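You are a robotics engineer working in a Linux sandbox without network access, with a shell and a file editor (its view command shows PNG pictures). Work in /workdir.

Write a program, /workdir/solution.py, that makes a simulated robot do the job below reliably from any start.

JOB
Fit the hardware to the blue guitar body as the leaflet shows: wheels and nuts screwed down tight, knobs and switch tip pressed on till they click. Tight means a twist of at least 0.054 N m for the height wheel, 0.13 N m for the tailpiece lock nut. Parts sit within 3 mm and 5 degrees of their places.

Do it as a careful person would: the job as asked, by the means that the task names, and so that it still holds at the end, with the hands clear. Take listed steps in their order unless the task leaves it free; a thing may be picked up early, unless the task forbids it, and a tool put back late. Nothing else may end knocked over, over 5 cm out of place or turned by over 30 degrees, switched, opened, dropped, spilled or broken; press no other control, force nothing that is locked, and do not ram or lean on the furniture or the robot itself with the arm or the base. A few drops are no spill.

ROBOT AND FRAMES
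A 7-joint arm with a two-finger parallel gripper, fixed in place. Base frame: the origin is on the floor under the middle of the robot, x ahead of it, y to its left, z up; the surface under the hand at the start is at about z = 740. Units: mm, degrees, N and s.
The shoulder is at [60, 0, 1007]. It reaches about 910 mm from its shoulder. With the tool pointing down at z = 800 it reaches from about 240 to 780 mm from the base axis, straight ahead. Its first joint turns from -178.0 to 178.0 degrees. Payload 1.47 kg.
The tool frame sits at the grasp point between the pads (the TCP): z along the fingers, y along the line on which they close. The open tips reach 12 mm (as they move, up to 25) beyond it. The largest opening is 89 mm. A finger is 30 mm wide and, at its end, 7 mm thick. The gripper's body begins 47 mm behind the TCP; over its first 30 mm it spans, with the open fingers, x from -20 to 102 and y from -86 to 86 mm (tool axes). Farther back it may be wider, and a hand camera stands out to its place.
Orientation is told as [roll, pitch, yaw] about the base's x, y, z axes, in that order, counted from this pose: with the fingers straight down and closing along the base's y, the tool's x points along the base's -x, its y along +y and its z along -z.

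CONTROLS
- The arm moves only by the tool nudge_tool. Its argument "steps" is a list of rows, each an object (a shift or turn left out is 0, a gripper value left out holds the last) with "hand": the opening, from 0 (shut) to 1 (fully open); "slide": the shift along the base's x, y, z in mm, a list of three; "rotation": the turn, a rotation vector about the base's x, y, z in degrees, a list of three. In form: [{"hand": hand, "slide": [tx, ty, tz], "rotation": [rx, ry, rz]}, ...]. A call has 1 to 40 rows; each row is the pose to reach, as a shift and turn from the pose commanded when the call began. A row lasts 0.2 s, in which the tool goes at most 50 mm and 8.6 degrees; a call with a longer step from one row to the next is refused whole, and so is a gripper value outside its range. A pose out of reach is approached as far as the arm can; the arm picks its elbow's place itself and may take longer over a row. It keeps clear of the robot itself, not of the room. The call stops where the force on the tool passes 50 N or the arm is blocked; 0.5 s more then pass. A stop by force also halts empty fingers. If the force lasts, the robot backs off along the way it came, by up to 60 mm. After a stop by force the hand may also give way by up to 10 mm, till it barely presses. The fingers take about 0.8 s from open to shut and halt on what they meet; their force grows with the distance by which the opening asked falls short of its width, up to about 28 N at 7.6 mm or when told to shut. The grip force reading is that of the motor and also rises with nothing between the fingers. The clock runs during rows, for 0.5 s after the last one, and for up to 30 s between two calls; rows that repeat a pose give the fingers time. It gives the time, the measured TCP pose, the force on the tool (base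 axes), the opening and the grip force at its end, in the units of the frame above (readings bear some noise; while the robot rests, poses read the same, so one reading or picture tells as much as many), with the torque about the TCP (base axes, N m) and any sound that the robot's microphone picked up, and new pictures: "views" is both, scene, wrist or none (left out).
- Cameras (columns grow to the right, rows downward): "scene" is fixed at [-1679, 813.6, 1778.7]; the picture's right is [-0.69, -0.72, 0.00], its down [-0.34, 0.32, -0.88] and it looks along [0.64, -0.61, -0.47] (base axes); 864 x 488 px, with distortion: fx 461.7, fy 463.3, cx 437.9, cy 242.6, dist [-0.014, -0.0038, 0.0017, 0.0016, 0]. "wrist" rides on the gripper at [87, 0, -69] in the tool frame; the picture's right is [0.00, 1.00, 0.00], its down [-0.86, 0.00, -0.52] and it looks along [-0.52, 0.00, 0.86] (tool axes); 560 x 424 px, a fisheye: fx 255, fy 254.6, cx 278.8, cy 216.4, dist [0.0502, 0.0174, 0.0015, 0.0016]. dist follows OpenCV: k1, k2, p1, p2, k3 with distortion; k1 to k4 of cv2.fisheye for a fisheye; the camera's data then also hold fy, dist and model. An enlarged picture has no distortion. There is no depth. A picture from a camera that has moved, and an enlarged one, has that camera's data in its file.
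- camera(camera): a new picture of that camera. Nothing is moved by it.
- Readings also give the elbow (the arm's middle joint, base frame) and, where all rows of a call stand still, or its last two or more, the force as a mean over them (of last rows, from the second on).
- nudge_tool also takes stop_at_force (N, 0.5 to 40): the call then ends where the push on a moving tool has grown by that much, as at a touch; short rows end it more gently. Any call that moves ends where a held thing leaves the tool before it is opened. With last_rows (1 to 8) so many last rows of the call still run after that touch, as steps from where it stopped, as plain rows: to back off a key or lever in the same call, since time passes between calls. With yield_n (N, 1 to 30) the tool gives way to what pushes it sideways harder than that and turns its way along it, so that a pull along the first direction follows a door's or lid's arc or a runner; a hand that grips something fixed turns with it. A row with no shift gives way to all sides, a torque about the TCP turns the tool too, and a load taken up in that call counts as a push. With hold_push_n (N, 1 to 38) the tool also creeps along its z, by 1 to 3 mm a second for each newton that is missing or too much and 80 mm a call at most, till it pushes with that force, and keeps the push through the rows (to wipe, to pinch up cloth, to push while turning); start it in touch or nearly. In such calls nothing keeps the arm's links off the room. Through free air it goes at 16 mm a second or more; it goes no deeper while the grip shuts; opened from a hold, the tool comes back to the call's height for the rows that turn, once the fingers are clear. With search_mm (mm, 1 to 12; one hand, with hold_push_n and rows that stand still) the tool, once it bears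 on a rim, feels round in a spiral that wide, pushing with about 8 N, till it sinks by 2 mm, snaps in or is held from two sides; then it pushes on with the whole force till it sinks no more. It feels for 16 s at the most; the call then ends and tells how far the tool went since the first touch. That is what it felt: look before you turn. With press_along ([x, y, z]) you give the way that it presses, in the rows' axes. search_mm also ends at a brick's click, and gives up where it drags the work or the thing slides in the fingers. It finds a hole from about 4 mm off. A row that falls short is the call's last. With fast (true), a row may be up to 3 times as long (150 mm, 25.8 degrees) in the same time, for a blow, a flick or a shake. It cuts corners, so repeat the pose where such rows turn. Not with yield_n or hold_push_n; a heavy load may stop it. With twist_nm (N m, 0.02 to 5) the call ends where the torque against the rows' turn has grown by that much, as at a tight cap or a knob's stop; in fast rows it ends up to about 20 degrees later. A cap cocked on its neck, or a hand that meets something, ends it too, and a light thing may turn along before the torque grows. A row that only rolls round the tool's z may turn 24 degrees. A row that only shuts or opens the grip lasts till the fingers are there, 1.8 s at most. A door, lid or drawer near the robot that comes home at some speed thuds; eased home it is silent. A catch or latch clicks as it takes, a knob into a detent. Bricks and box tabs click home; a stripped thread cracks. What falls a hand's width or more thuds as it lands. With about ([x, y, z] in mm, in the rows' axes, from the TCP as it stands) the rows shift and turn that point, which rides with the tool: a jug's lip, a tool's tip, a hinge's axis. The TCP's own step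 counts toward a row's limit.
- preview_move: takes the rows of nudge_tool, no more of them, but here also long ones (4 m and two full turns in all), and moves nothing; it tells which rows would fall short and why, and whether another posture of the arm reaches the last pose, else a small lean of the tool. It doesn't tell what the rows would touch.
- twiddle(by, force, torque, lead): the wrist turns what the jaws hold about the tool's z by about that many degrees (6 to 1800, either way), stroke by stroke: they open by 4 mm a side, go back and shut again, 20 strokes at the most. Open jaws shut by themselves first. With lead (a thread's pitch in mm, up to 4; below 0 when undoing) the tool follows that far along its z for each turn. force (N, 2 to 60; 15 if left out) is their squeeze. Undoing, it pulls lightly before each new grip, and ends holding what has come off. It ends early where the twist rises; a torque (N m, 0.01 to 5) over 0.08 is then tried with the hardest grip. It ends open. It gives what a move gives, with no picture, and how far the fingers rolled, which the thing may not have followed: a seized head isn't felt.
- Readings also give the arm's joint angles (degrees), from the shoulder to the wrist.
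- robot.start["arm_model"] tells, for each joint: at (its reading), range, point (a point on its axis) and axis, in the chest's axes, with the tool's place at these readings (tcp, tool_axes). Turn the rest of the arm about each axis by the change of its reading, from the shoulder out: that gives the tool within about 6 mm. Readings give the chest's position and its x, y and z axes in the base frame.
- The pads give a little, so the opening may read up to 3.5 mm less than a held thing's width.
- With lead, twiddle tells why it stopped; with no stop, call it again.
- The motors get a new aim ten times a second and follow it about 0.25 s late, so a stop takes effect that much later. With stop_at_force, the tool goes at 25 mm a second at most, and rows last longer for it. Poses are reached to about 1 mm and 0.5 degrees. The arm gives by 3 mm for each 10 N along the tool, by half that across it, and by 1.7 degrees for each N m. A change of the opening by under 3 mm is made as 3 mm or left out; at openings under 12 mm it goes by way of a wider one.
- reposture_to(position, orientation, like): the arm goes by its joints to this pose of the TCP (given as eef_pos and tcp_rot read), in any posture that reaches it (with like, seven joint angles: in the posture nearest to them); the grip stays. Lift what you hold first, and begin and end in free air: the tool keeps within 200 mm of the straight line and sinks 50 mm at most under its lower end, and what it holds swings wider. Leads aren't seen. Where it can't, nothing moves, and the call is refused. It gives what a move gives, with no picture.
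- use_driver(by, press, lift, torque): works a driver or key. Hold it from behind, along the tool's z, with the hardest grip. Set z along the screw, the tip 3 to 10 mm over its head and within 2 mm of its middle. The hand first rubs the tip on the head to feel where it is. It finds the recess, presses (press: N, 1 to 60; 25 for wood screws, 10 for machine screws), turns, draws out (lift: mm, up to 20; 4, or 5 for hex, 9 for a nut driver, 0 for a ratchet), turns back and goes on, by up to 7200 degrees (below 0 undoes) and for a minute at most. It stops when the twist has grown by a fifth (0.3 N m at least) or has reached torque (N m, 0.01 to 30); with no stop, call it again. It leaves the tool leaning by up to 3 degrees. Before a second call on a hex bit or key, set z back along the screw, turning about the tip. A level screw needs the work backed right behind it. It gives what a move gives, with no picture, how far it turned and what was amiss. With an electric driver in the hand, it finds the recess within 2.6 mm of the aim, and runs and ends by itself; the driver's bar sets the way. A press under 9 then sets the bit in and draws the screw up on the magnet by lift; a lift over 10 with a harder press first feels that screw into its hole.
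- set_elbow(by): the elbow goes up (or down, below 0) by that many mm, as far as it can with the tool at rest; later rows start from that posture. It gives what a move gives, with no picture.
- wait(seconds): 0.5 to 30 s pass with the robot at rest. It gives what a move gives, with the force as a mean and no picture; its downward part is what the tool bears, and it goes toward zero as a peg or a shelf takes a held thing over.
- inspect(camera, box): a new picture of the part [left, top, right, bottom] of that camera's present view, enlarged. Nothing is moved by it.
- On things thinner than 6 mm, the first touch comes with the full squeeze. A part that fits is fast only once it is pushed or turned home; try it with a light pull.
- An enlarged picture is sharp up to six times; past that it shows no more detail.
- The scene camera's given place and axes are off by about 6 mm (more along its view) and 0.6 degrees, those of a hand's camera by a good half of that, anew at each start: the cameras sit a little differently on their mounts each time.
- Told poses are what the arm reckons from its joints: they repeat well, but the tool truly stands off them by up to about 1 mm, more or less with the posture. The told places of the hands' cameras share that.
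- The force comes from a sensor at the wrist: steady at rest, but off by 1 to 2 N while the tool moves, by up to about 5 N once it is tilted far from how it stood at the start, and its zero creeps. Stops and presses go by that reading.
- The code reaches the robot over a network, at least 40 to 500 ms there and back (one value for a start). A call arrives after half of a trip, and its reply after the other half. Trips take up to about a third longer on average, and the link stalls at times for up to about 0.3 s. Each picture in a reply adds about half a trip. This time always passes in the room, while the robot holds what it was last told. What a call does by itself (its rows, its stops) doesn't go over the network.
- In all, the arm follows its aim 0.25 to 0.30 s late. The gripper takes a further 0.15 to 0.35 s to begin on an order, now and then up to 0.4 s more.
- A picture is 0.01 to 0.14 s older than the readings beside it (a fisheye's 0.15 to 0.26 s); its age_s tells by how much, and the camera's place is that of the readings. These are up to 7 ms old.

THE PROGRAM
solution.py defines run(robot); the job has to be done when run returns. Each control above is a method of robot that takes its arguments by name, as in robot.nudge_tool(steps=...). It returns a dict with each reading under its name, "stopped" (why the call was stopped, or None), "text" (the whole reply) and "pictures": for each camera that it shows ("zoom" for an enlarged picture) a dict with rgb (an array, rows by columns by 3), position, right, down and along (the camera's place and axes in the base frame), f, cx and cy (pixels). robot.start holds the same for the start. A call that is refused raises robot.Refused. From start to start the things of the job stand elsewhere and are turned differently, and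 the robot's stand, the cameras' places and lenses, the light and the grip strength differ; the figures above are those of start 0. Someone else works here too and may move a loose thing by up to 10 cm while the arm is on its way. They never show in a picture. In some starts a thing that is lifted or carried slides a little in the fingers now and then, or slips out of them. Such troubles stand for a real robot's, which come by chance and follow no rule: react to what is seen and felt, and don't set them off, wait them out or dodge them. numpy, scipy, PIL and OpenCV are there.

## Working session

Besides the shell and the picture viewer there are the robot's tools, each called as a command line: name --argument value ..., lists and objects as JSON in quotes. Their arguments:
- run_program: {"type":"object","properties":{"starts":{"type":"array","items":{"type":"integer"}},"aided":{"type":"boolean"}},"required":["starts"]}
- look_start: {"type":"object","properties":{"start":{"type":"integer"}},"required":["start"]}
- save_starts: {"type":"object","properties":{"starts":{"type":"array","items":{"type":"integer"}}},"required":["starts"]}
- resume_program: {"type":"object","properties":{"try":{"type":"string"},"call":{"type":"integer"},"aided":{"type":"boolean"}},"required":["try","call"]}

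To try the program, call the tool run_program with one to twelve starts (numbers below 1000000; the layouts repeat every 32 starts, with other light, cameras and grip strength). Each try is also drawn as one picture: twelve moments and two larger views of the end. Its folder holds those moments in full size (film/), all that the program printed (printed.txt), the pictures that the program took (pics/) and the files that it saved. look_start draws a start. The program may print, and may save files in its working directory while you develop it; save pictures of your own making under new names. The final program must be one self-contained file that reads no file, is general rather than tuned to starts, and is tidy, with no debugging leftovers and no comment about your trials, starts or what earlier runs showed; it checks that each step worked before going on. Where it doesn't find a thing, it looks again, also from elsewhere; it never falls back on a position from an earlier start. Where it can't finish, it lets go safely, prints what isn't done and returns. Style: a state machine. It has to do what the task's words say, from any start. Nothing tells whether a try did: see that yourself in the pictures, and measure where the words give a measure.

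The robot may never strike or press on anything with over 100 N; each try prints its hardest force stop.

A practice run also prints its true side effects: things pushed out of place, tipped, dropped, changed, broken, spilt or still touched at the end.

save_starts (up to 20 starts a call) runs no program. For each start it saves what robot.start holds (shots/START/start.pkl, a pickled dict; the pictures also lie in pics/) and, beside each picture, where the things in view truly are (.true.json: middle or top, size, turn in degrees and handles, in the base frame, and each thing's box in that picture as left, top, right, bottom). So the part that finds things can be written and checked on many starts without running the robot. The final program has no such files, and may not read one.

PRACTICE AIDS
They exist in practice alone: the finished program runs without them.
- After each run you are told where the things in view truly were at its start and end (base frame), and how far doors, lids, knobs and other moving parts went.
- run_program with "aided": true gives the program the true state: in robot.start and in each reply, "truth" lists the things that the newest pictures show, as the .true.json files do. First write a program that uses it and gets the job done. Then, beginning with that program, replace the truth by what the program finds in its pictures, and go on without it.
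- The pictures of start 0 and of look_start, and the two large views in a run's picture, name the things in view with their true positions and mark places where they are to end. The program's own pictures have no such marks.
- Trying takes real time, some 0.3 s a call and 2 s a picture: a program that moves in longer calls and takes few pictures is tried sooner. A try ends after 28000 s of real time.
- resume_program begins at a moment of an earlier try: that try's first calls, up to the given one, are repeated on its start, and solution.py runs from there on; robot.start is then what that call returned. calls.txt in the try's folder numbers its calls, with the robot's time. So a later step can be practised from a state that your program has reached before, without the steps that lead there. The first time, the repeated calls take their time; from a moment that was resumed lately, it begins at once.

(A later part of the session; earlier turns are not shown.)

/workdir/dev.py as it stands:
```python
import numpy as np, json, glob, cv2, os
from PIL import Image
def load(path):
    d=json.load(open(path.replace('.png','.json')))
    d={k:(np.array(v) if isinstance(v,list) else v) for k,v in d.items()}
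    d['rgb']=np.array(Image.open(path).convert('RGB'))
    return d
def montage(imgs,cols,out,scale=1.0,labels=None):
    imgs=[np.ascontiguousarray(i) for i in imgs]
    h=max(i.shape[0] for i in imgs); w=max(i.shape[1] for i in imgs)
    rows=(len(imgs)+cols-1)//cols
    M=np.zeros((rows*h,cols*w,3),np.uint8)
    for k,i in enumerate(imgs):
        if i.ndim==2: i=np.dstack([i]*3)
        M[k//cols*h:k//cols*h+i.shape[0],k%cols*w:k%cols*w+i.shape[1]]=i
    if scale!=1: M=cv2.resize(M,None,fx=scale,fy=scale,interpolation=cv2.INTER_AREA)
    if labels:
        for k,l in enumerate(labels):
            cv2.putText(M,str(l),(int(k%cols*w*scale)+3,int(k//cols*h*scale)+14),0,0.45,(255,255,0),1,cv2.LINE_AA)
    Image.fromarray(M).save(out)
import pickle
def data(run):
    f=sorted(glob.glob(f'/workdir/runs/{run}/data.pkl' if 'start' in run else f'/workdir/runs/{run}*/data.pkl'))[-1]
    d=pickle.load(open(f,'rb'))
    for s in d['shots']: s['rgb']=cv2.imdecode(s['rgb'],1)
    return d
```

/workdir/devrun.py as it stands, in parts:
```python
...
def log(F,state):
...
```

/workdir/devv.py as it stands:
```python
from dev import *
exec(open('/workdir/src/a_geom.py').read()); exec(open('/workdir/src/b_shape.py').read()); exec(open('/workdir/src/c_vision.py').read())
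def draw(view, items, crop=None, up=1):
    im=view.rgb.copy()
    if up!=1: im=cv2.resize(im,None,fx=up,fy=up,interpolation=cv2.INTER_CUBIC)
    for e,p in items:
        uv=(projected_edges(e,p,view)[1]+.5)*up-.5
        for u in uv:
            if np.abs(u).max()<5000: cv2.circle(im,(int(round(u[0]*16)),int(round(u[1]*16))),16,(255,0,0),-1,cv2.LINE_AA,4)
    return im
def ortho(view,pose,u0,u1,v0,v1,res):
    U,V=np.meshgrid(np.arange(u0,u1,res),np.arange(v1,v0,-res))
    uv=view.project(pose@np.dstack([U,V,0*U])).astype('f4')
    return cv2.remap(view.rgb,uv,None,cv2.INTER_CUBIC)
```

```bash
cd /workdir; cat runs/026_start69/log.txt | cut -c1-220
```

```text
[0 0s] FIND_BODY 
[5 9s] TRUE_CAMERA 
[41 77s] SURVEY 
  found bridge [-150.3 -192.2   -6.6] T0 0.67
  found black knob [285.1 136.5   7.5] T0 0.71
  found gold humbucker [-340.6  144.8   14.2] T0 0.75
  found black humbucker [-245.2   41.2   13. ] T0 0.63
  found amber knob [324.9  78.4   7.9] T0 0.91
  found amber knob [ 184.9 -185.2    1.3] T46 0.86
  found tailpiece [-370.7 -140.1    5.2] T0 0.69
  found black knob [273.4 184.4   0.9] T43 0.79
  found lock nut [ 281.  -187.3   -7.8] T0 0.61
  found switch tip [ 363.6 -145.3    4.7] T89 0.69
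  found lock nut [324.8  26.6   5.3] T0 0.66
  plan [275.7 -68.6  12.3] T0 share 0.74 true [ 0.5 -0.7 -0.4] 0
[146 372s] PICK spacer
  before grasp [ 0.26  0.22 -0.  ] 0.90 93.60
  gripped 12.00 of 13.00 F [-0.3  1.1  0.2] lean 0.00
[152 388s] HOVER spacer
  in hand [-0.24  0.24 -0.  ] 0.78 free [ 0.36  0.3  -0.79] 0.87 true [-0.5  0.9 -0.1] 0
  place [-0.21  0.45  0.  ] 0.89 81.40
  poke (0, 0) off [-0.5  -0.06]  touch 22.56 [-0.4  1.4  0.2]  
  lowered 0.56 room 23.00 [0.2 0.9 0.2]
[161 408s] CHECK spacer
  check [0.14 0.35 0.43] 0.67 0 0.64 3
  plan [330.6 -68.3  12.1] T0 share 0.76 true [ 0.5 -1.2 -0.2] 0
[175 568s] PICK spacer
  before grasp [ 0.35 -0.39 -0.  ] 0.89 93.60
  gripped 12.70 of 13.00 F [-0.3  0.6 -0.1] lean 0.00
[181 584s] HOVER spacer
  in hand [-0.08  0.23 -0.  ] 0.77 free [ 0.79  0.31 -1.05] 0.45 true [ 0.6  0.6 -0.5] 0
  place [ 0.34 -0.29 -0.  ] 0.86 81.10
  poke (0, 0) off [-0.29  0.37]  touch 22.66 [-0.2  0.9 -0.2]  
  lowered 0.56 room 23.00 [-0.1  0.8  0.2]
[190 605s] CHECK spacer
  check [-0.49  0.3  -0.16] 0.80 0 0.70 3
  plan [ 275.8 -125.5   11.6] T0 share 0.61 true [ 0.7 -0.4 -0.7] 0
[204 626s] PICK height wheel
  before grasp [-0.04 -0.2  -0.  ] 0.70 104.00
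  gripped 16.90 of 17.70 F [-0.3  1.1  0.1] lean 0.00
[210 642s] HOVER height wheel
  in hand [0.35 0.28 0.  ] 0.71 free [0.11 0.28 0.3 ] 0.37 true [-0.8  1.   1.4] 0
  place [-0.23  0.5   0.  ] 0.89 61.50
  poke (0, 0) off [-0.03 -0.04]  touch 17.10 [-0.6  1.4  0.4]  push 14.40 [-0.5  0.3 -0.2]  
  lowered 2.00 room 15.00 [-0.3  1.2 -0.2]
[217 657s] SCREW height wheel
  twiddle 3.00 0.04 None 1060.00
  twiddle 1.00 0.00 None 360.00
  twiddle 1.00 0 the twist at the wrist rose to the torque asked for 1.00
  twiddle 1.00 0 the twist at the wrist rose to the torque asked for 1.00
[228 788s] CHECK height wheel
  check [-0.27  0.06 -0.06] 0.72 0 0.59 3
  plan [ 330.7 -125.5   11.7] T0 share 0.65 true [ 0.8 -0.6 -0.8] 0
[243 808s] PICK height wheel
  before grasp [-0.14 -0.14  0.  ] 0.70 103.00
  gripped 17.90 of 17.70 F [ 0.1  1.2 -0.1] lean 0.00
[249 823s] HOVER height wheel
  in hand [ 0.15  0.16 -0.  ] 0.67 free [ 0.36  0.19 -0.24] 0.44 true [ 0.4  1.1 -0.6] 2
  place [-0.21 -0.37  0.  ] 0.87 61.50
  poke (0, 0) off [ 0.13 -0.22]  touch 16.14 [ 0.1  0.8 -0.4]  
  lowered 3.24 room 16.00 [0.1 0.6 0.1]
[256 837s] SCREW height wheel
  twiddle 3.00 1.19 None 1050.00
  twiddle 2.21 0.60 the twist at the wrist rose to the torque asked for 397.00
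  twiddle 1.35 0.59 the twist at the wrist rose to the torque asked for 2.00
[265 963s] CHECK height wheel
  check [-0.3   0.4  -0.11] 0.45 0 0.58 3
  plan [-370.7 -140.1    5.2] T0 share 0.69 true [ 0.4 -1.  -0.2] 0
[274 974s] PICK tailpiece
  before grasp [-0.25 -0.08 -0.  ] 0.57 384.00
  gripped 17.90 of 17.80 F [ 0.3  0.7 -0.3] lean 0.00
[281 996s] HOVER tailpiece
  in hand [-0.06  0.16  0.  ] 0.65 free [-0.56  0.18  0.6 ] 0.47 true [0.2 1.4 0.5] 0
  place [ 0.24 -0.17 -0.  ] 0.76 106.00
  poke (0, 0) off [0.48 0.13]  touch 22.05 [ 0.8  0.8 -0.7]  
  lowered 7.55 room 15.00 [ 0.3  1.1 -0.3]
[290 1020s] CHECK tailpiece
  check [0.26 0.32 0.56] 1.45 0.11 0.72 3
  plan [-150.3 -192.2   -6.6] T0 share 0.67 true [ 0.3 -0.3  0.6] 0
[297 1031s] PICK bridge
  before grasp [-0.29  0.11  0.  ] 0.72 482.04
  gripped 13.30 of 12.80 F [0.5 0.8 0.3] lean 0.00
[303 1051s] RESTAGE bridge
  set down short 0.11 lean 0.00 T 0.14 [-238.26 -109.45   30.61]
  plan [-244.7  -99.8    6.6] T0 share 0.69 true [-0.2 -0.4  0.4] 0
[315 1077s] PICK bridge
  before grasp [0.03 0.12 0.  ] 0.68 496.08
  gripped 12.70 of 12.80 F [0.3 0.4 0.5] lean 0.00
[322 1094s] HOVER bridge
  in hand [-0.09  0.19  0.  ] 0.63 free [-0.44  0.24  0.44] 0.13 true [ 0.6  0.9 -0.2] 0
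  place [ 0.2  -0.03 -0.  ] 0.86 82.20
  poke (0, 0) off [ 0.15 -0.04]  touch 15.32 [ 0.6  0.7 -0.2]  
  lowered 7.12 room 9.50 [0.8 1.2 1.9]
[331 1113s] CHECK bridge
  check [-0.02 -0.1  -0.39] 0.83 0.13 0.67 3
  plan [324.8  26.6   5.3] T0 share 0.66 true [ 0.5 -1.4 -0.4] 0
[338 1124s] PICK lock nut
  before grasp [-0.17 -0.32  0.  ] 0.71 164.50
  gripped 16.10 of 16.70 F [ 0.7  0.7 -0.2] lean 0.00
[344 1141s] HOVER lock nut
  in hand [0.64 0.17 0.  ] 0.62 free [0.42 0.22 0.46] -0.88 true [ 0.6  1.5 -0.2] 0
  place [-0.12  0.01  0.  ] 0.65 40.40
  poke (0, 0) off [ 0.09 -0.3 ]  touch 25.04 [0.2 0.6 0.1]  push 24.54 [-0.1 -0.1  3. ]  
  lowered 24.54 room 7.00 [0.9 0.5 0.8]
[351 1154s] SCREW lock nut
  twiddle 3.00 21.60 None 1060.00
  twiddle 3.00 18.65 None 1060.00
  twiddle 1.00 18.58 the twist at the wrist rose to the torque asked for 163.00
  twiddle 1.00 18.58 the twist at the wrist rose to the torque asked for 10.00
[362 1343s] CHECK lock nut
  check [ 0.03 -0.17  0.45] 0.25 0 0.66 3
  plan [ 281.  -187.3   -7.8] T0 share 0.61 true [ 0.7 -1.  -0.3] 0
[371 1353s] PICK lock nut
  before grasp [ 0.1  -0.53 -0.  ] 0.61 151.50
  gripped 15.60 of 16.70 F [0.3 0.5 0.7] lean 0.00
[377 1370s] RESTAGE lock nut
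  set down short 0.34 lean 0.00 T 0.32 [296.06 -18.71  25.8 ]
  plan [299.6 -11.3   5.5] T0 share 0.66 true [ 1.1 -1.3 -0.6] 0
[388 1392s] PICK lock nut
  before grasp [ 0.1  -0.16  0.  ] 0.74 161.50
  gripped 15.60 of 16.70 F [0.2 0.3 0.4] lean 0.00
[394 1407s] HOVER lock nut
  in hand [0.28 0.15 0.  ] 0.65 free [-0.    0.17  0.37] -0.51 true [-0.3  0.5 -0.2] 0
  place [-0.24  0.12  0.  ] 0.75 41.10
  poke (0, 0) off [0.27 0.55]  touch 24.96 [-0.1  0.5  0.3]  push 24.46 [-1.2  0.2  4.8]  
  lowered 24.46 room 6.50 [0.3 1.  0.2]
[402 1421s] SCREW lock nut
  twiddle 3.00 21.54 None 1050.00
  twiddle 3.00 18.63 None 1050.00
  twiddle 1.00 18.60 the twist at the wrist rose to the torque asked for 83.00
  twiddle 1.00 18.60 the twist at the wrist rose to the torque asked for 2.00
[413 1593s] CHECK lock nut
  check [-0.05  0.09  0.3 ] 0.01 0 0.64 3
  plan [-245.2   41.2   13. ] T0 share 0.63 true [-0.5 -0.6 -0. ] 0
[420 1602s] PICK black humbucker
  before grasp [-1.26 -0.19 -0.  ] 0.83 611.20
  gripped 38.00 of 37.90 F [-0.1  1.1  0.9] lean 0.00
[427 1621s] HOVER black humbucker
  in hand [1.04 0.2  0.  ] 0.82 free [1.11 0.2  0.12] -0.36 true [ 0.8  1.2 -0.3] 0
  place [ 0.05  0.08 -0.  ] 0.81 37.00
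  poke (0, 0) off [-0.1  -0.23]  touch -4.01 [ 0.6  0.8 -1. ]  
  lowered -14.61 room 10.50 [ 0.4  0.8 -0.3]
[437 1643s] CHECK black humbucker
  check [ 0.01 -0.5   0.43] 0.32 0.37 0.87 3
  plan [-340.6  144.8   14.2] T0 share 0.75 true [ 0.6 -0.3 -1.1] 0
[446 1657s] PICK gold humbucker
  before grasp [-0.01  0.4  -0.01] 0.88 601.20
  gripped 38.00 of 37.90 F [1.  0.4 0.3] lean 10.00
[453 1676s] RESTAGE gold humbucker
  set down short 1.83 lean 6.00 T 3.90 [-223.83  -11.45   32.5 ]
  plan [-224.6  -10.5   14. ] T0 share 0.81 true [ 0.4 -0.5 -1. ] 0
[466 1702s] PICK gold humbucker
  before grasp [ 0.02  0.41 -0.01] 0.84 611.20
  gripped 38.00 of 37.90 F [0.3 0.5 0.7] lean 0.00
[473 1719s] HOVER gold humbucker
  in hand [-0.48  0.04 -0.  ] 0.76 free [-0.39  0.09 -0.37] 0.30 true [ 0.3  0.8 -0.8] 0
  place [ 0.08  0.33 -0.  ] 0.75 36.00
  poke (0, 0) off [-0.06  0.13]  touch -4.39 [-0.1  0.6 -1.4]  
  lowered -14.29 room 10.00 [ 0.   0.9 -1.1]
[482 1739s] CHECK gold humbucker
  check [-0.32 -0.09 -0.12] 0.85 0.28 0.88 3
  plan [-323.6    0.    11.9] T0 share 0.90 true [-0.  -0.8 -0.8] 0
[496 1761s] PICK pickup ring
  before grasp [-0.09  0.07  0.01] 0.77 500.00
  gripped 45.50 of 46.00 F [0.2 0.8 0.7] lean 0.00
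[502 1777s] HOVER pickup ring
  in hand [0.24 0.34 0.01] 0.64 free [0.02 0.35 0.51] -0.03 true [0.1 0.7 0.7] 3
  place [ 0.14 -0.3  -0.  ] 0.69 281.60
  poke (0, 0) off [0.05 0.51]  touch 5.97 [0.1 0.  0.4]  
  lowered 5.97 room 0.00 [0.1 0.  0.4]
[509 1793s] CHECK pickup ring
  check [ 0.32 -0.75  0.17] 0.79 0.20 0.89 3
  plan [-403.6   -0.3   11.6] T0 share 0.91 true [ 0.8 -0.2 -0.6] 0
[522 1812s] PICK pickup ring
  before grasp [0.26 0.11 0.01] 0.75 498.00
  gripped 45.50 of 46.00 F [0.3 0.5 0.7] lean 0.00
[528 1829s] HOVER pickup ring
  in hand [0.55 0.67 0.  ] 0.53 free [0.16 0.61 0.38] 0.14 true [0.2 1.2 0.8] 3
  place [-0.34  0.18  0.  ] 0.52 279.60
  poke (0, 0) off [-0.01  0.37]  touch 5.54 [0.7 0.1 0.2]  
  lowered 0.34 room 6.50 [0.6 0.3 2.1]
[537 1848s] CHECK pickup ring
  check [-0.86  0.16 -0.06] 1.81 0.90 0.94 3
  plan [324.9  78.4   7.9] T0 share 0.91 true [ 0.9 -1.  -0.9] 0
[544 1856s] PICK amber knob
  before grasp [ 0.35 -0.03 -0.  ] 0.93 178.36
  gripped 23.90 of 25.00 F [0.3 0.2 0.7] lean 0.00
[550 1874s] HOVER amber knob
  in hand [-0.24  0.22 -0.  ] 0.92 free [ 0.15  0.24 -0.39] -0.24 true [-0.2  1.1 -0.5] 0
  place [-0.07 -0.13  0.  ] 0.82 52.00
  poke (0, 0) off [ 0.36 -0.02]  touch 7.49 [0.  0.6 0.6]  
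  lowered 3.89 room 5.50 [0.3 0.1 1. ]
[559 1892s] PRESS amber knob
  press touch 3.70
  !! 562 heard: snap
  press 20 2.60 [0.3 0.  1.5] 1
[564 1908s] CHECK amber knob
  check [-0.26  0.17  0.39] 0.20 0 0.83 3
  plan [ 184.9 -185.2    1.3] T46 share 0.86 true [ 0.1 -1.4 -1.3] 41
[571 1917s] PICK amber knob
  before grasp [ 0.33 -0.48 -0.  ] 0.66 148.98
  gripped 23.70 of 25.00 F [0.9 0.5 0.9] lean 10.68
[578 1934s] RESTAGE amber knob
  set down short -0.08 lean 30.00 T 14.85 [277.67   5.47  31.02]
  plan [275.6   0.4   7.6] T0 share 0.79 true [ 0.9 -0.7 -0.6] 0
[590 1957s] PICK amber knob
  before grasp [ 0.23 -0.29 -0.  ] 0.92 178.36
  gripped 23.10 of 25.00 F [0.6 0.4 0.6] lean 0.00
[596 1972s] HOVER amber knob
  in hand [0.28 0.23 0.  ] 0.91 free [0.2  0.23 0.12] -0.24 true [ 0.5  0.8 -0.2] 0
  place [ 0.17 -0.26  0.  ] 0.82 54.00
  poke (0, 0) off [ 0.35 -0.16]  touch 7.19 [0.2 0.6 0.5]  
  lowered 3.49 room 5.50 [ 0.4 -0.2  2.8]
[605 1991s] PRESS amber knob
  press touch 3.69
  !! 609 heard: snap
  press 20 2.79 [0.7 0.4 0.4] 1
[611 2006s] CHECK amber knob
  check [0.   0.15 0.17] 0.09 0 0.86 3
  plan [285.1 136.5   7.5] T0 share 0.71 true [ 0.9 -1.2 -0.5] 0
[618 2016s] PICK black knob
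  before grasp [ 0.01 -0.08  0.  ] 0.88 178.36
  gripped 24.70 of 25.00 F [0.3 0.2 1. ] lean 0.00
[624 2033s] HOVER black knob
  in hand [0.44 0.21 0.  ] 0.90 free [0.51 0.21 0.04] -0.62 true [ 0.2  0.8 -0.4] 0
  place [0.11 0.18 0.  ] 0.83 52.00
  poke (0, 0) off [ 0.45 -0.15]  touch 10.71 [0.1 0.5 0.5]  push 6.91 [0.1 0.2 0.5]  
  lowered 3.21 room 5.00 [0.2 0.1 0.8]
[634 2055s] PRESS black knob
  press touch 3.68
  !! 637 heard: snap
  press 20 3.08 [0.5 0.6 0.6] 1
[639 2070s] CHECK black knob
  check [-0.17 -0.04  0.23] 0.44 0 0.77 3
  plan [273.4 184.4   0.9] T43 share 0.79 true [ 1.3 -0.4 -0.9] 40
[646 2079s] PICK black knob
  before grasp [0.78 0.49 0.  ] 0.74 157.04
  gripped 24.40 of 25.00 F [0.6 0.  0.2] lean 10.00
[652 2097s] RESTAGE black knob
  set down short 0.17 lean 36.00 T 17.19 [272.3   97.13  30.19]
  plan [274.4  99.    6.8] T0 share 0.72 true [ 0.9 -0.2  0.1] 0
[664 2124s] PICK black knob
  before grasp [-0.33  0.12  0.  ] 0.85 177.84
  gripped 24.40 of 25.00 F [0.7 0.4 0.6] lean 0.00
[670 2140s] HOVER black knob
  in hand [0.91 0.22 0.  ] 0.90 free [0.64 0.23 0.37] -0.46 true [0.2 1.1 0.8] 0
  place [ 0.24 -0.08 -0.  ] 0.80 53.00
  poke (0, 0) off [0.36 0.27]  touch 10.63 [0.2 0.6 0.6]  push 6.93 [-0.3 -0.5  0. ]  
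  lowered 3.03 room 5.00 [-0.1 -0.4  0.9]
[680 2161s] PRESS black knob
  press touch 3.68
  !! 684 heard: snap
  press 20 2.58 [0.  0.4 1.3] 1
[686 2177s] CHECK black knob
  check [-0.22 -0.31  0.04] 0.56 0 0.74 3
  plan [ 400.5 -100.5    9.4] T0 share 0.86 true [ 0.7 -1.  -0.5] 0
[699 2196s] PICK switch ring
  before grasp [ 0.66 -0.47 -0.  ] 0.94 220.50
  gripped 33.50 of 34.00 F [0.4 0.6 0.7] lean 0.00
[705 2212s] HOVER switch ring
  in hand [-0.23  0.13 -0.  ] 0.83 free [-0.28  0.14  0.04] 0.06 true [0.2 1.1 0.1] 2
  place [-0.28  0.05  0.  ] 0.67 168.50
  poke (0, 0) off [ 0.19 -0.23]  touch 3.29 [0.3 0.9 0.9]  
  lowered 3.29 room 0.50 [0.3 0.9 0.9]
[713 2233s] CHECK switch ring
  check [ 0.44 -0.21  0.41] 0.86 0 0.81 3
  plan [ 363.6 -145.3    4.7] T89 share 0.69
[723 2246s] PICK switch tip
  before grasp [ 0.28 -0.27  0.  ] 0.89 49.00
  ground -0.85 True
  gripped 9.60 of 10.00 F [ 2.1 -1.   1.9] lean 55.00
[730 2266s] HOVER switch tip
  in hand [-0.   -0.1  -0.46] 0.76 free [-0.79 -0.1  -0.39] 0.34 true [-0.5 -0.4 -0.5] 1
  place [ 0.35  0.31 -0.1 ] 0.70 302.60
  poke (0, 0) off [-0.4  -0.68]  touch 22.40 [-0.7  0.1  2.2]  push 22.03 [ 2.  -0.6  4.6]  
  poke (1.1, 0) off [0.84 0.41]  touch 22.25 [-0.9 -0.1  2.7]  push 21.93 [-0.3 -2.   1.6]  
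  poke (-1.1, 0) off [-1.29  0.25]  touch 21.43 [-0.8 -0.3  1.7]  push 19.40 [ 2.2 -2.6  1.6]  
  lowered 17.03 room 8.00 [ 1.7 -2.4 -0.3]
[752 2306s] PRESS switch tip
  press touch 17.16
  press 20 16.26 [ 0.4 -0.4  2.9] 0
  !! 757 heard: snap
  press 29 11.06 [-2.7 -7.  24.6] 1
[759 2335s] CHECK switch tip
  check [ 0.25 -0.32  0.63] 0.61 0 0.67 3
[766 2344s] INSPECT switch tip
  inspect spacer 0.00 0.00
  inspect spacer 0.00 0.00
  inspect height wheel 0.52 42.00
  inspect height wheel 0.69 37.00
  inspect tailpiece 0.66 218.40
  inspect bridge 0.41 470.88
  inspect lock nut 0.62 169.50
  inspect lock nut 0.52 171.00
  inspect black humbucker 0.77 580.40
  inspect gold humbucker 0.54 490.40
  inspect pickup ring 0.83 488.00
  inspect pickup ring 0.62 584.00
  inspect amber knob 0.81 184.08
  inspect amber knob 0.82 168.74
  inspect black knob 0.70 26.78
  inspect black knob 0.62 94.38
  inspect switch ring 0.87 192.00
  inspect switch tip 0.51 55.30
[768 2346s] CHECK bridge
  check [-0.13 -0.39  0.19] 0.77 0.31 0.69 3
[775 2358s] INSPECT bridge
```

```bash
cd /workdir; cat runs/026_start74/log.txt | cut -c1-200 | grep -v -e "before grasp" -e "^  place" -e inspect -e "twiddle 3.00" | awk '/^\[/{printf "\n%s |", $0; next}{printf "%s |", $0}' | grep -v -e "CHECK" | cut -c1-520
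```

```text
[0 0s] FIND_BODY  |
[5 11s] TRUE_CAMERA  |
[41 75s] SURVEY  |  found tailpiece [-352.8 -140.8    5.6] T0 0.84 |  found gold humbucker [-466.    99.3    8.6] T17 0.69 |  found bridge [-456.6 -170.1    2.3] T19 0.67 |  found black knob [329.9 110.4   6.8] T0 0.84 |  found amber knob [ 205.8 -186.5    0.7] T46 0.85 |  found black humbucker [-323.   115.4   12.6] T0 0.86 |  found amber knob [299.  170.7   6.9] T0 0.79 |  found lock nut [320.7  -1.4   5.2] T0 0.62 |  found black knob [162.9 188.3  -1.3] T89 0.68 |  found switch tip [445.7  35.4   4.7] T89 0.51 |
[232 690s] PICK spacer |  gripped 12.70 of 13.00 F [-0.6  0.1  0. ] lean 0.00 |
[238 707s] HOVER spacer |  in hand [ 0.61  0.15 -0.  ] 0.77 free [ 0.96  0.19 -0.41] 0.33 true [ 0.5 -0.3  0.1] 1 |  poke (0, 0) off [0.09 0.07]  touch 23.04 [-0.4  0.  -0.1]   |  lowered -0.46 room 23.50 [-0.1  0.1  0.8] |
[260 745s] PICK spacer |  gripped 12.00 of 13.00 F [-0.6  0.5  0.1] lean 0.00 |  !! 266 stopped in row 10: the held thing left the tool; the commanded pose is now the measured one |*** Trouble in PICK: the hand did not come away freely (stopped in row 10: the held thing left the tool; the commanded pose is now the measured one) |
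[266 759s] RECOVER spacer |  plan [330.4 -69.1  12.2] T0 share 0.78 true [ 0.7 -0.1 -0.3] 0 |
[274 771s] PICK spacer |  gripped 12.00 of 13.00 F [0.3 0.7 0. ] lean 0.00 |
[280 787s] HOVER spacer |  in hand [-1.03  0.16 -0.  ] 0.70 free [-0.65  0.16 -0.84] 1.79 true [-1.4 -0.2 -0.7] 1 |  poke (0, 0) off [0.23 0.26]  touch 25.49 [-0.5  0.5  0.2]  push 22.99 [-0.5  0.2 -0.1]   |  lowered 0.39 room 23.00 [-0.6  0.4  0.5] |
[304 826s] PICK height wheel |  gripped 18.00 of 17.70 F [-0.6  0.   0.1] lean 0.00 |
[310 841s] HOVER height wheel |  in hand [0.44 0.13 0.  ] 0.73 free [0.26 0.14 0.17] 1.04 true [-0.1 -0.3  0.5] 3 |  poke (0, 0) off [-0.23  0.17]  touch 15.83 [-0.5  0.1  0.1]   |  lowered 2.33 room 16.50 [-0.9  0.1 -0.2] |
[317 855s] SCREW height wheel |  twiddle 1.00 0.00 None 360.00 |  twiddle 1.00 0 the twist at the wrist rose to the torque asked for 45.00 |  twiddle 1.00 0 the twist at the wrist rose to the torque asked for 2.00 |
[342 1003s] PICK height wheel |  gripped 18.00 of 17.70 F [-0.7  0.   0.6] lean 0.00 |
[348 1019s] HOVER height wheel |  in hand [-0.03  0.2  -0.  ] 0.74 free [ 0.1   0.2  -0.26] 0.94 true [-0.1 -0.9  0.6] 2 |  poke (0, 0) off [0.1  0.09]  touch 15.40 [-1.  -0.1  0.3]   |  lowered 2.80 room 16.00 [-0.6 -0.1  0.5] |
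[354 1031s] SCREW height wheel |  twiddle 1.59 0.25 the twist at the wrist rose to the torque asked for 384.00 |  twiddle 1.00 0.25 the twist at the wrist rose to the torque asked for 1.00 |
[370 1165s] PICK tailpiece |
[382 1182s] SEARCH tailpiece |  plan [-309.9  -92.8    5.2] T0 share 0.91 true [ 0.7  1.1 -0.1] 0 |
[394 1201s] PICK tailpiece |  gripped 18.00 of 17.80 F [-0.5 -0.3  0.4] lean 0.00 |
[401 1225s] HOVER tailpiece |  in hand [-0.14  0.14  0.  ] 0.62 free [-0.59  0.13  0.52] 0.25 true [0.4 0.  0.7] 0 |  poke (0, 0) off [-0.17 -0.24]  touch 21.78 [-0.9  0.2 -0.3]   |  lowered 7.38 room 15.00 [-0.8  0.   0.8] |
[417 1255s] PICK bridge |  plan [-456.6 -171.2    2.8] T23 share 0.69 true [0.3 1.5 0.3] 27 |
[427 1273s] PICK bridge |  gripped 12.70 of 12.80 F [-0.3  0.5  0.7] lean 19.77 |
[433 1291s] RESTAGE bridge |  set down short 0.82 lean 6.00 T 6.06 [-249.46  -94.57   30.41] |  plan [-244.7  -98.9    6.9] T0 share 0.69 true [-0.3  1.3  0.1] 0 |
[447 1319s] PICK bridge |  gripped 12.70 of 12.80 F [-0.7 -0.1  0.5] lean 0.00 |
[454 1336s] HOVER bridge |  in hand [-0.18  0.19  0.  ] 0.61 free [-0.62  0.26  0.55] 0.18 true [-0.2 -0.8 -0.2] 0 |  poke (0, 0) off [-0.27  0.22]  touch 15.61 [-0.6  0.  -0.1]   |  lowered 7.11 room 9.50 [-0.3 -0.1  2.1] |
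[470 1365s] PICK lock nut |  gripped 16.10 of 16.70 F [-0.5 -0.1  0.7] lean 0.00 |
[476 1381s] HOVER lock nut |  in hand [0.11 0.21 0.  ] 0.69 free [0.03 0.21 0.29] -0.99 true [ 0.1 -0.  -0.1] 0 |  poke (0, 0) off [-0.45  0.1 ]  touch 24.82 [-0.7 -0.3  0.4]   |  lowered 24.82 room 6.00 [-0.8 -0.2  1. ] |
[482 1392s] SCREW lock nut |  twiddle 1.00 18.73 the twist at the wrist rose to the torque asked for 164.00 |  twiddle 1.00 18.73 the twist at the wrist rose to the torque asked for 2.00 |
[500 1581s] SEARCH lock nut |  plan [ 319.  -160.1    5.5] T0 share 0.66 true [-0.3  0.  -0.6] 0 |
[582 1766s] PICK lock nut |  gripped 16.80 of 16.70 F [-0.2 -0.4  0.9] lean 0.00 |
[589 1792s] HOVER lock nut |  in hand [0.15 0.23 0.  ] 0.63 free [-0.05  0.25  0.35] -0.57 true [0.1 0.2 0.3] 0 |  poke (0, 0) off [-0.17 -0.16]  touch 24.82 [-0.2 -0.4  0.8]   |  lowered 24.82 room 6.50 [-0.3 -0.3  1.4] |
[595 1802s] SCREW lock nut |  twiddle 1.00 18.82 the twist at the wrist rose to the torque asked for 121.00 |  twiddle 1.00 18.69 the twist at the wrist rose to the torque asked for 151.00 |
[613 2020s] PICK black humbucker |  gripped 37.90 of 37.90 F [-0.4 -0.1  0.6] lean 0.00 |
[619 2038s] HOVER black humbucker |  in hand [0.65 0.14 0.01] 0.62 free [0.33 0.18 0.76] -0.29 true [-0.1 -0.1  0.8] 0 |  poke (0, 0) off [ 0.41 -0.55]  touch -2.38 [-0.2  0.  -1. ]  push -4.78 [-0.1 -0.1 -0.8]   |  lowered -14.98 room 10.00 [-0.1 -0.1 -0.9] |
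[636 2071s] PICK gold humbucker |  plan [-468.2   98.3    8.4] T16 share 0.92 true [ 0.7  0.7 -0.3] 16 |
[647 2090s] PICK gold humbucker |  gripped 70.10 of 69.90 F [-0.4 -0.9  2.6] lean 6.18 |
[653 2107s] RESTAGE gold humbucker |  set down short 2.13 lean 6.00 T 9.20 [-221.47  -13.85   22.51] |  plan [-223.9  -11.2   13.8] T0 share 0.67 true [ 0.1  0.1 -0.8] 0 |
[664 2130s] PICK gold humbucker |  gripped 70.10 of 69.90 F [-0.3 -0.5  1.2] lean 0.00 |
[670 2146s] HOVER gold humbucker |  in hand [ 0.06  0.18 -0.  ] 0.79 free [ 0.21  0.17 -0.03] -0.37 true [-0.  -0.1 -0.3] 0 |  poke (0, 0) off [0.2  0.84]  touch -4.03 [-0.6 -0.4 -0.9]   |  lowered -14.63 room 11.00 [ 0.  -0.5  0.1] |
[693 2186s] PICK pickup ring |  gripped 46.10 of 46.00 F [-0.5 -0.2  0.4] lean 0.00 |
[699 2201s] HOVER pickup ring |  !! 700 stopped in row 10: the held thing left the tool; the commanded pose is now the measured one |*** Trouble in HOVER: the arm did not get where it was sent (stopped in row 10: the held thing left the tool; the commanded pose is now the measured one) |
[700 2203s] RECOVER pickup ring |
[707 2214s] SEARCH pickup ring |  plan [-135.9   -2.    47.6] T0 share 0.83 true [ 0.6  1.2 -0.6] 0 |
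[796 2394s] SHOVE pickup ring |
[809 2442s] SEARCH pickup ring |  plan [-149.6   12.1   47.5] T0 share 0.59 true [-3.3  1.4 -0.5] 0 |
[868 2567s] PICK pickup ring |  plan [-150.3    8.8   47.6] T0 share 0.88 true [-0.1  0.7 -0.6] 0 |
[877 2597s] PICK pickup ring |  gripped 45.60 of 46.00 F [-1.2 -0.8  3.6] lean 0.00 |
[883 2613s] HOVER pickup ring |  in hand [-0.49  0.17 -0.  ] 0.73 free [-0.35  0.19 -0.24] 0.03 true [-0.3 -0.9 -0.4] 1 |  poke (0, 0) off [-0.46 -0.33]  touch 5.90 [-1.  -0.8  0.8]   |  lowered 5.90 room 0.00 [-1.  -0.8  0.8] |
[904 2650s] PICK pickup ring |  gripped 45.60 of 46.00 F [-0.7 -0.8  3.2] lean 0.00 |
[910 2666s] HOVER pickup ring |  in hand [0.39 0.18 0.  ] 0.65 free [0.39 0.28 0.18] -0.36 true [ 0.4 -1.1  0.9] 1 |  poke (0, 0) off [0.36 0.04]  touch 5.71 [-1.1 -0.6  0.6]   |  lowered 0.01 room 6.50 [-1.1 -0.5  1.2] |
[926 2692s] PICK amber knob |  gripped 24.70 of 25.00 F [-1.1 -0.9  1.1] lean 0.00 |
[933 2710s] HOVER amber knob |  in hand [ 0.65 -0.02  0.  ] 0.78 free [0.46 0.07 0.64] -2.10 true [ 0.1 -0.6  1. ] 3 |  poke (0, 0) off [-0.16  0.22]  touch 9.46 [-1.5 -0.3  0.7]  push 6.86 [-1.1 -0.6  0.8]   |  lowered 2.86 room 5.00 [-1.7 -0.4  3.2] |
[943 2731s] PRESS amber knob |  press touch 3.50 |  !! 946 heard: snap |  press 20 2.40 [-1.8 -0.4  2.3] 1 |
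[955 2754s] PICK amber knob |  gripped 23.30 of 25.00 F [-1.3 -0.1  0.8] lean 10.00 |
[961 2770s] RESTAGE amber knob |  set down short 0.73 lean 30.00 T 26.53 [275.65   1.27  31.7 ] |  plan [276.6   3.1   7.1] T0 share 0.89 true [ 0.4  0.6 -0.1] 0 |
[972 2793s] PICK amber knob |  gripped 24.50 of 25.00 F [-1.3 -0.4  0.8] lean 0.00 |
[978 2808s] HOVER amber knob |  in hand [-0.23  0.21  0.  ] 0.93 free [-0.49  0.22  0.37] -0.39 true [-0.8  0.1 -0.1] 0 |  poke (0, 0) off [0.05 0.48]  touch 10.11 [-1.5 -0.5  0.8]  push 7.61 [-1.3 -0.7  0.6]   |  lowered 3.11 room 6.00 [-1.2 -0.4  1. ] |
[988 2828s] PRESS amber knob |  press touch 3.79 |  !! 991 heard: snap |  press 20 2.29 [-1.1 -0.3  0.9] 1 |
[1000 2850s] PICK black knob |  gripped 24.70 of 25.00 F [-1.2 -0.5  0.9] lean 0.00 |
[1006 2867s] HOVER black knob |  in hand [0.41 0.2  0.  ] 0.83 free [-0.23  0.23  0.87] -0.46 true [-0.6 -0.6  1. ] 0 |  poke (0, 0) off [-0.41  0.46]  touch 7.79 [-1.4 -0.2  0.9]   |  lowered 2.79 room 6.00 [-1.7 -0.7  1. ] |
[1015 2886s] PRESS black knob |  press touch 3.69 |  !! 1018 heard: snap |  press 20 2.79 [-1.4 -0.7  1. ] 1 |
[1027 2912s] PICK black knob |  gripped 14.40 of 14.00 F [-1.7 -0.7  1.1] lean 10.09 |
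[1033 2930s] RESTAGE black knob |  set down short 0.68 lean 54.00 T 35.81 [-274.37 -139.52   30.91] |  plan [-270.6 -122.1    7.5] T0 share 0.83 |
[1046 2960s] PICK black knob |  gripped 24.50 of 25.00 F [-1.4 -0.6  0.6] lean 0.00 |
[1053 2977s] HOVER black knob |  in hand [0.38 0.17 0.  ] 0.88 free [0.4  0.18 0.04] -0.37 true [ 31.5 -45.  -30. ] 0 |  poke (0, 0) off [-0.09 -0.46]  touch 10.10 [-1.6 -0.6  0.5]  push 7.30 [-1.7 -0.9  0.7]   |  lowered 3.30 room 5.50 [-1.4 -0.9  1.3] |
[1063 2999s] PRESS black knob |  press touch 3.68 |  !! 1066 heard: snap |  press 20 2.28 [-1.9 -0.6  2.1] 1 |
[1081 3033s] PICK switch ring |  gripped 34.10 of 34.00 F [-1.3 -0.4  0.4] lean 0.00 |
[1087 3048s] HOVER switch ring |  in hand [0.15 0.17 0.  ] 0.81 free [ 0.34  0.18 -0.13] -0.73 true [ 0.1 -0.5  0.3] 2 |  poke (0, 0) off [ 0.08 -0.06]  touch 2.70 [-1.3 -0.7  0.7]   |  lowered 2.70 room 1.00 [-1.4 -0.7  0.7] |
[1102 3078s] PICK switch tip |  ground -1.01 True |  gripped 9.60 of 10.00 F [-3.  -2.4  0.1] lean 55.00 |
[1108 3098s] HOVER switch tip |  in hand [-3.95  0.46  0.07] 0.75 free [-3.87  0.46  0.04] 0.50 |  poke (0, 0) off [-0.29  0.36]  touch 22.46 [-0.9  0.4  1.7]  push 22.36 [-0.9  0.7  2.3]   |  poke (1.1, 0) off [1.2  0.57]  touch 19.36 [-0.9  0.7  3.7]   |  lowered 16.72 room 8.00 [-0.3  0.7  1.8] |
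[1123 3125s] PRESS switch tip |  press touch 17.26 |  !! 1127 heard: snap |  press 20 14.96 [-1.2 -0.5  0.5] 1 |
[1137 3152s] INSPECT switch tip |
```

```bash
cd /workdir; cat > lg <<'E'
#!/bin/bash
# condensed log
cat runs/$1/log.txt | cut -c1-200 | grep -v -e inspect -e "twiddle 3.00 .* None" | awk '/^\[/{printf "\n%s |", $0; next}{printf "%s |", $0}' | sed 's/the twist at the wrist rose to the torque asked for/TQ/g; s/  */ /g' | cut -c1-${2:-600}
E
chmod +x lg; ./lg 026_start73 | sed -n '4p;20,40p'; echo; ./lg 026_start70 | grep -e RESTAGE -e tip -e SCREW -e Trouble -e SURVEY
```

```text
[42 77s] SURVEY | found tailpiece [-335.2 -115.9 5.4] T0 0.89 | found black humbucker [-279.3 126.1 13.7] T0 0.66 | found amber knob [292.7 204.7 -6.3] T179 0.79 | found amber knob [244.6 158.6 7.5] T0 0.79 | found black knob [313.4 -29.5 7.5] T0 0.75 | found black knob [ 238.7 -145.3 7.2] T0 0.86 | found gold humbucker [-416.1 146.6 14.3] T0 0.57 | found switch tip [ 360.7 -165.3 4.5] T89 0.84 | found lock nut [117.8 192.7 -7.3] T0 0.59 | found lock nut [ 330.7 -170.3 5.3] T0 0.64 | found bridge [-489.7 42.6 -6.4] T90 0.60 | plan [274.7 -68.3 12.2] T0 share 0.81 true [ 0.3 -0.8 -0.6] 0 |
[320 1027s] HOVER tailpiece | in hand [-0.76 0.07 -0. ] 0.68 free [-0.97 0.07 0.01] 0.22 true [-0.9 0.7 -0.5] 0 | place [ 0.19 -0.68 0. ] 0.63 102.00 | poke (0, 0) off [0.03 0.05] touch 22.60 [ 0.3 -0.7 -0.8] | lowered 8.50 room 16.00 [ 0. -0.1 -0.3] |
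[329 1046s] CHECK tailpiece | check [-0.21 0.05 0.22] 0.20 0.15 0.76 3 | plan [-489.7 42.6 -6.4] T90 share 0.60 true [ 0.9 -0. -0.4] 90 |
[336 1058s] PICK bridge | before grasp [-0.91 0.8 -0. ] 0.75 415.08 | gripped 13.70 of 13.30 F [0.8 0.3 0. ] lean 30.00 |
[343 1078s] RESTAGE bridge |*** Trouble in RESTAGE: there is no place to set the bridge down |
[343 1078s] RECOVER bridge |
[344 1081s] RESTAGE bridge |*** Trouble in RESTAGE: there is no place to set the bridge down |
[344 1081s] RECOVER bridge |
[345 1085s] RESTAGE bridge |*** Trouble in RESTAGE: there is no place to set the bridge down |
[345 1085s] RECOVER bridge |
[346 1088s] RESTAGE bridge |*** Trouble in RESTAGE: there is no place to set the bridge down |
[346 1088s] RECOVER bridge |
[347 1091s] RESTAGE bridge |*** Trouble in RESTAGE: there is no place to set the bridge down |
[347 1091s] RECOVER bridge |
[348 1095s] RESTAGE bridge |*** Trouble in RESTAGE: there is no place to set the bridge down |
[348 1095s] RECOVER bridge |
[349 1098s] RESTAGE bridge |*** Trouble in RESTAGE: there is no place to set the bridge down |
[349 1098s] RECOVER bridge |
[350 1102s] RESTAGE bridge |*** Trouble in RESTAGE: there is no place to set the bridge down |
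[350 1102s] RECOVER bridge |
[353 1108s] RESTAGE bridge |*** Trouble in RESTAGE: there is no place to set the bridge down |
[353 1108s] RECOVER bridge |

[36 71s] SURVEY | found bridge [-472.7 69.6 1.1] T14 0.61 | found amber knob [284.1 91.4 6.9] T0 0.88 | found gold humbucker [-405.8 114.5 13.2] T0 0.82 | found amber knob [340. -13.4 7.3] T0 0.91 | found tailpiece [-433.7 -116.5 5.3] T0 0.87 | found black knob [240.1 121.5 7. ] T0 0.86 | found black knob [222.1 190.3 -6. ] T0 0.86 | found lock nut [ 108.3 -204.9 -7.8] T178 0.50 | found lock nut [ 222. -204.6 -8.2] T179 0.52 | found black humbucker [-252.8 145.8 13.8] T0 0.74 | found switch tip [465.1 45.2 -8.5] T89 0.72 | plan [274.2 -68.3 12.1] T0 share 0.76 true [ 0.1 -0.1 -0.4] 0 |
[225 631s] SCREW height wheel | twiddle 1.79 0.40 TQ 357.00 | twiddle 1.07 0.40 TQ 1.00 |
[259 802s] SCREW height wheel | twiddle 1.20 0.07 TQ 371.00 | twiddle 1.00 0.07 TQ 17.00 |
[305 1005s] RESTAGE bridge | set down short 0.67 lean 0.00 T 9.02 [-252.42 -96.39 28.6 ] | plan [-249.3 -101. 6.4] T0 share 0.71 true [ 0.3 -0.1 0.7] 0 |
[349 1096s] RESTAGE lock nut | set down short 0.69 lean 60.00 T 109.15 [274.48 -21.22 28.92] | plan [271.3 -8.1 6.8] T90 share 0.67 true [0.6 0.3 0.9] 90 |
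[370 1142s] RESTAGE lock nut | set down short 0.08 lean 60.00 T 29.79 [273.19 -16.58 28.13] | plan [271.8 -9.8 5.3] T0 share 0.66 true [ 0.5 -0.1 -0.6] 0 |
[395 1194s] SCREW lock nut | twiddle 1.00 18.88 TQ 44.00 | twiddle 1.00 18.88 TQ 1.00 |
[420 1390s] RESTAGE lock nut | set down short 0.87 lean 60.00 T 108.85 [274.46 -21.32 29.33] | plan [270.7 -7.8 7.2] T89 share 0.61 true [ 0.8 -0.3 0.5] 90 |
[437 1432s] RESTAGE lock nut | set down short -0.70 lean 60.00 T 29.03 [272.85 -15.28 27.9 ] | plan [271.4 -9.5 4.9] T0 share 0.62 true [ 0.4 -0.6 -0.2] 0 |
[461 1483s] SCREW lock nut | twiddle 1.00 18.68 TQ 83.00 | twiddle 1.00 18.50 None 360.00 | twiddle 1.00 18.50 TQ 1.00 | twiddle 1.00 18.50 TQ 1.00 |
[656 2064s] RESTAGE black knob | set down short 0.89 lean 0.00 T 0.00 [264.07 13.96 26.22] | plan [270.1 20.2 7.3] T0 share 0.81 |
[757 2277s] PICK switch tip | before grasp [0.42 0.44 0. ] 0.90 77.00 | gripped 8.90 of 10.00 F [ 0.2 -0.3 0.2] lean 10.00 |
[763 2296s] RESTAGE switch tip | set down short 1.41 lean 0.00 T 79.00 [311.31 3.98 26.57] | plan [309. -9.5 4.6] T89 share 0.82 |
[776 2320s] PICK switch tip | before grasp [-0.31 -0.5 0. ] 0.90 49.00 | ground -0.94 True | gripped 9.60 of 10.00 F [ 0.7 -0.5 0.5] lean 55.00 |
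[783 2339s] HOVER switch tip | in hand [-0. -0.08 -0.32] 0.71 free [-1.02 -0.12 -0.18] -0.78 | place [ 0.41 0. -0.47] 0.72 324.00 | poke (0, 0) off [-0.01 -0.23] touch 21.48 [ 0.3 -0.4 0.4] push 19.53 [ 1.6 -2.1 3.2] push 17.62 [ 0. -1.7 3.2] | lowered 16.98 room 6.50 [ 1.1 -0.4 0.8] |
[795 2362s] PRESS switch tip | press touch 17.00 | press 20 15.90 [ 0.2 -1.1 2.1] 0 | !! 800 heard: snap | press 29 11.50 [-6.2 -8.3 24.8] 1 |
[802 2387s] CHECK switch tip | check [ 0.21 -0.29 0.56] 0.48 0 0.60 3 |
[809 2395s] INSPECT switch tip |
```

```bash
cd /workdir; ls shots; ls shots/0 shots/0/pics; ls runs/026_start69/pics | head -12; cat shots/0/pics/*wrist.true.json | head -c 1500; echo; cat devs.py t_plan.py t_over.py | head -120; cat py pr
```

```text
0
1
10
11
12
13
14
15
2
3
4
5
6
7
8
9
shots/0:
pics
start.pkl

shots/0/pics:
000_scene.json
000_scene.png
000_scene.true.json
000_wrist.json
000_wrist.png
000_wrist.true.json
000_scene.json
000_scene.png
000_wrist.json
000_wrist.png
004_zoom.json
004_zoom.png
006_zoom.json
006_zoom.png
009_zoom.json
009_zoom.png
016_zoom.json
016_zoom.png
{"time_s": 0.0, "things": [{"name": "gold humbucker", "centre": [133.0, 697.0, 766.0], "size": [38.0, 70.0, 27.0], "yaw": -25.0, "tilt": 0, "foot_top_z": [753.0, 780.0], "box": [512, -51, 555, 3]}, {"name": "pickup ring", "centre": [68.0, 619.0, 764.0], "size": [46.0, 91.0, 7.0], "yaw": -45.0, "tilt": 0, "foot_top_z": [761.0, 768.0]}, {"name": "black humbucker", "centre": [208.0, 611.0, 766.0], "size": [38.0, 70.0, 27.0], "yaw": -146.0, "tilt": 0, "foot_top_z": [753.0, 780.0], "box": [454, -41, 541, 49]}, {"name": "pickup ring", "centre": [124.0, 563.0, 764.0], "size": [46.0, 91.0, 7.0], "yaw": -45.0, "tilt": 0, "foot_top_z": [761.0, 768.0], "box": [448, -76, 517, -12]}, {"name": "saddle bridge",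 "centre": [-8.0, 511.0, 760.0], "size": [13.0, 86.0, 14.0], "yaw": -154.0, "tilt": 0, "foot_top_z": [753.0, 766.0]}, {"name": "tailpiece", "centre": [-12.0, 623.0, 745.0], "size": [18.0, 100.0, 11.0], "yaw": -49.0, "tilt": 0, "foot_top_z": [740.0, 751.0]}, {"name": "tailpiece spacer", "centre": [501.0, 91.0, 765.0], "size": [13.0, 13.0, 8.0], "yaw": -45.0, "tilt": 0, "foot_top_z": [761.0, 769.0], "box": [134, 187, 143, 197]}, {"name": "tailpiece spacer", "centre": [540.0, 52.0, 765.0], "size": [13.0, 13.0, 8.0], "yaw": -45.0, "tilt": 0, "foot_top_z": [761.0, 769.0], "box": [120, 209, 129, 217]}, {"name": "switch ring", "centre": [566.0, -21.0, 762.0], "size": [34.0, 34.0, 2.0], "yaw": -45.0, "tilt": 0, "foot_top_z": [761.0, 763.0], "box": [90, 217, 106, 233]}, {"name": "height wheel"
# dev: load all sources
from dev import *
import glob as _g, time, re
for _f in sorted(_g.glob('/workdir/src/[a-y]_*.py')): exec(compile(open(_f).read(),_f,'exec'))
exec(open('/workdir/devv.py').read().split('\n',2)[2])
exec([l for l in open('/workdir/devrun.py') if l.startswith('KINDS')][0])
np.set_printoptions(precision=2,suppress=True,linewidth=200)
LAY=json.load(open('/workdir/layouts.json'))
class FakeRobot:
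    def __init__(s,n): s.start=pickle.load(open(f'/workdir/shots/{n}/start.pkl','rb'))
def tool_of(s): return Pose(s['eef'],Rotation.from_euler('xyz',s['rpy'],degrees=True).as_matrix()@FINGERS_DOWN)
SEAT=Pose([86.6,0,-68.6],np.array([[0,1,0],[-.8563,0,-.5165],[-.5165,0,.8563]]).T)
def V(s,mount=None): return View(s,SEAT,mount or Pose(),s['width'])
from devs import *
import sys
from multiprocessing import Pool
def world_of(n):
    L=LAY[str(n)]; w=World(Pose([*L['board'][:2],797],turn(Z,L['board'][2]))@Pose((-1,0,0)))
    lf=[t for t in L['things'] if 'leaflet' in t[0]]
    w.leaflet=Pose([*lf[0][1][:2],740],turn(Z,lf[0][2]))@Pose([0,-96.5,0]) if lf else w.board@Pose((90,230,-13))
    g=w.ground()
    for name,c,y,tl in L['things']:
        if name not in KINDS: continue
        k=KINDS[name]; c=np.array(c,float); loc=w.board.local(c); R=turn(Z,y)
        if tl>80: R=R@turn(Y,tl)
        elif tl>3:
            j=int(abs(abs(loc[1])-175)<abs(abs(loc[0])-450)); R=turn(np.cross(Z,w.board.R[:,j]*np.sign(loc[j])),tl)@R
        p=Pose(c-R@k.middle,R)
        if k not in (WHEEL,SPACER,PICKUP_RING,SWITCH_RING) and (tl<3 or tl>80): p=p.shifted(Z*(g.at(c)-(p@k.hull)[:,2].min()))
        elif tl<3: p=Pose([*p.p[:2],761],R)
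        w.parts.append(Part(k,p))
    return w
def fall(w,k,p):
    t=angle(p.axis,Z); tip=math.degrees(math.atan2(k.half[0],k.height/2)); goal=0 if t<tip else 90 if t<180-tip else 180
    q=p.turned(turn(np.cross(Z,p.axis)+1e-9*X,goal-t),p@k.middle); return q.shifted(Z*(753-(q@k.hull)[:,2].min()))
def one(n,w=None):
    cv2.setNumThreads(1)
    r=FakeRobot(n); arm=Arm(r); eyes=Eyes(r,arm); w=w or world_of(n); out=[]
    for st in STEPS:
        c=[p for p in w.parts if p.kind is st.kind and not p.fitted]
        if not c: continue
        p=c[0]; line=''; t=time.time(); line0=f'{n} {st.kind.name} T{angle(p.pose.axis,Z):.0f} r{plan_distance(p.centre,arm.shoulder):.0f}'
        for i in range(4):
            P=Planner(arm,eyes,w,p,st,[]); g=P.direct_grasp(p)
            if g:
                if st.kind is SWITCH_TIP or line: line+=f' DIRECT lean{angle(g.tool.axis,-Z):.0f} off{np.round(g.held@(Z*p.kind.waist)-Z*tip_reach(g.width),1)[::2]}'
                break
            g=P.staging_grasp()
            if not g:
                sh=P.shove(); line+=' FAIL' if not sh else f' SHOVE{w.board.R.T@sh[1]} lean{angle(sh[0].axis,-Z):.0f}'; break
            s=P.staging_pose(g); q=s@g.held
            line+=f' | pick{angle(g.tool.axis,-Z):.0f} cz{g.tool.R[2,1]:.1f} w{g.width:.0f}/{g.opening:.0f} off{np.round(g.held@(Z*p.kind.waist)-Z*tip_reach(g.width),1)[::2]} put{angle(s.axis,-Z):.0f} T{angle(q.axis,Z):.0f} drop{(q@p.kind.hull)[:,2].min()-753:.1f}'
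            p.pose=fall(w,p.kind,q)
        else: line+=' LOOP'
        if line: out.append(line0+line+f' {time.time()-t:.0f}s')
        p.pose=w.body@Pose((*st.at,st.home)); p.fitted=True
    return out
if __name__=='__main__':
    with Pool(2) as Q:
        for r in Q.map(one,[int(a) for a in sys.argv[1:]] or range(16)): print('\n'.join(r))
from devs import *
import sys
# t_over.py run pattern [max] : overlays of recorded fits
d=data(sys.argv[1]); K={k.name:k for ks in SHAPES for k in ks}; M=Pose(*d['mount']); S=Pose(*d['seat']); ims=[]; lab=[]
for i,name,p,R in d['over']:
    s=d['shots'][i]
    if re.search(sys.argv[2],s['tag']):
        v=View(s,S,M,s['width']); ims.append(draw(v,[(K[name].edges,Pose(p,R))])); lab.append(f"{s['call']} {s['tag']}")
n=int(sys.argv[3]) if len(sys.argv)>3 else 6
montage(ims[-n:],min(n,4),'/tmp/o.png',min(1,3/min(n,4))*0.8,lab[-n:])
#!/bin/bash
# run a dev script with /workdir on the path
PYTHONPATH=$PYTHONPATH:/workdir exec python3 "$@"
#!/bin/bash
# print a run's log compactly: pr 018 [grep -v pattern]
f=$(ls -d /workdir/runs/$1* | tail -1)/printed.txt
grep -v "${2:-@@@}" $f | sed 's/np.float64//g; s/\([0-9]\.[0-9][0-9]\)[0-9]*/\1/g; s/stopped in row \([0-9]*\): the force on the tool changed by as/row\1/; s/  */ /g' | cut -c1-${W:-200}
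```

```bash
cd /workdir; python3 - <<'E'
import cv2,numpy as np,glob
ims=[]
for s in (64,65,66,67,68,69,70,71,73,74,75,79):
    fs=sorted(glob.glob(f'runs/026_start{s}/pics/*_zoom.png'))
    im=cv2.imread(fs[1]); ims.append(cv2.resize(im,(400,400)))
cv2.imwrite('/tmp/o.png',np.vstack([np.hstack(ims[i:i+4]) for i in (0,4,8)]))
E
```

```text
(no output)
```

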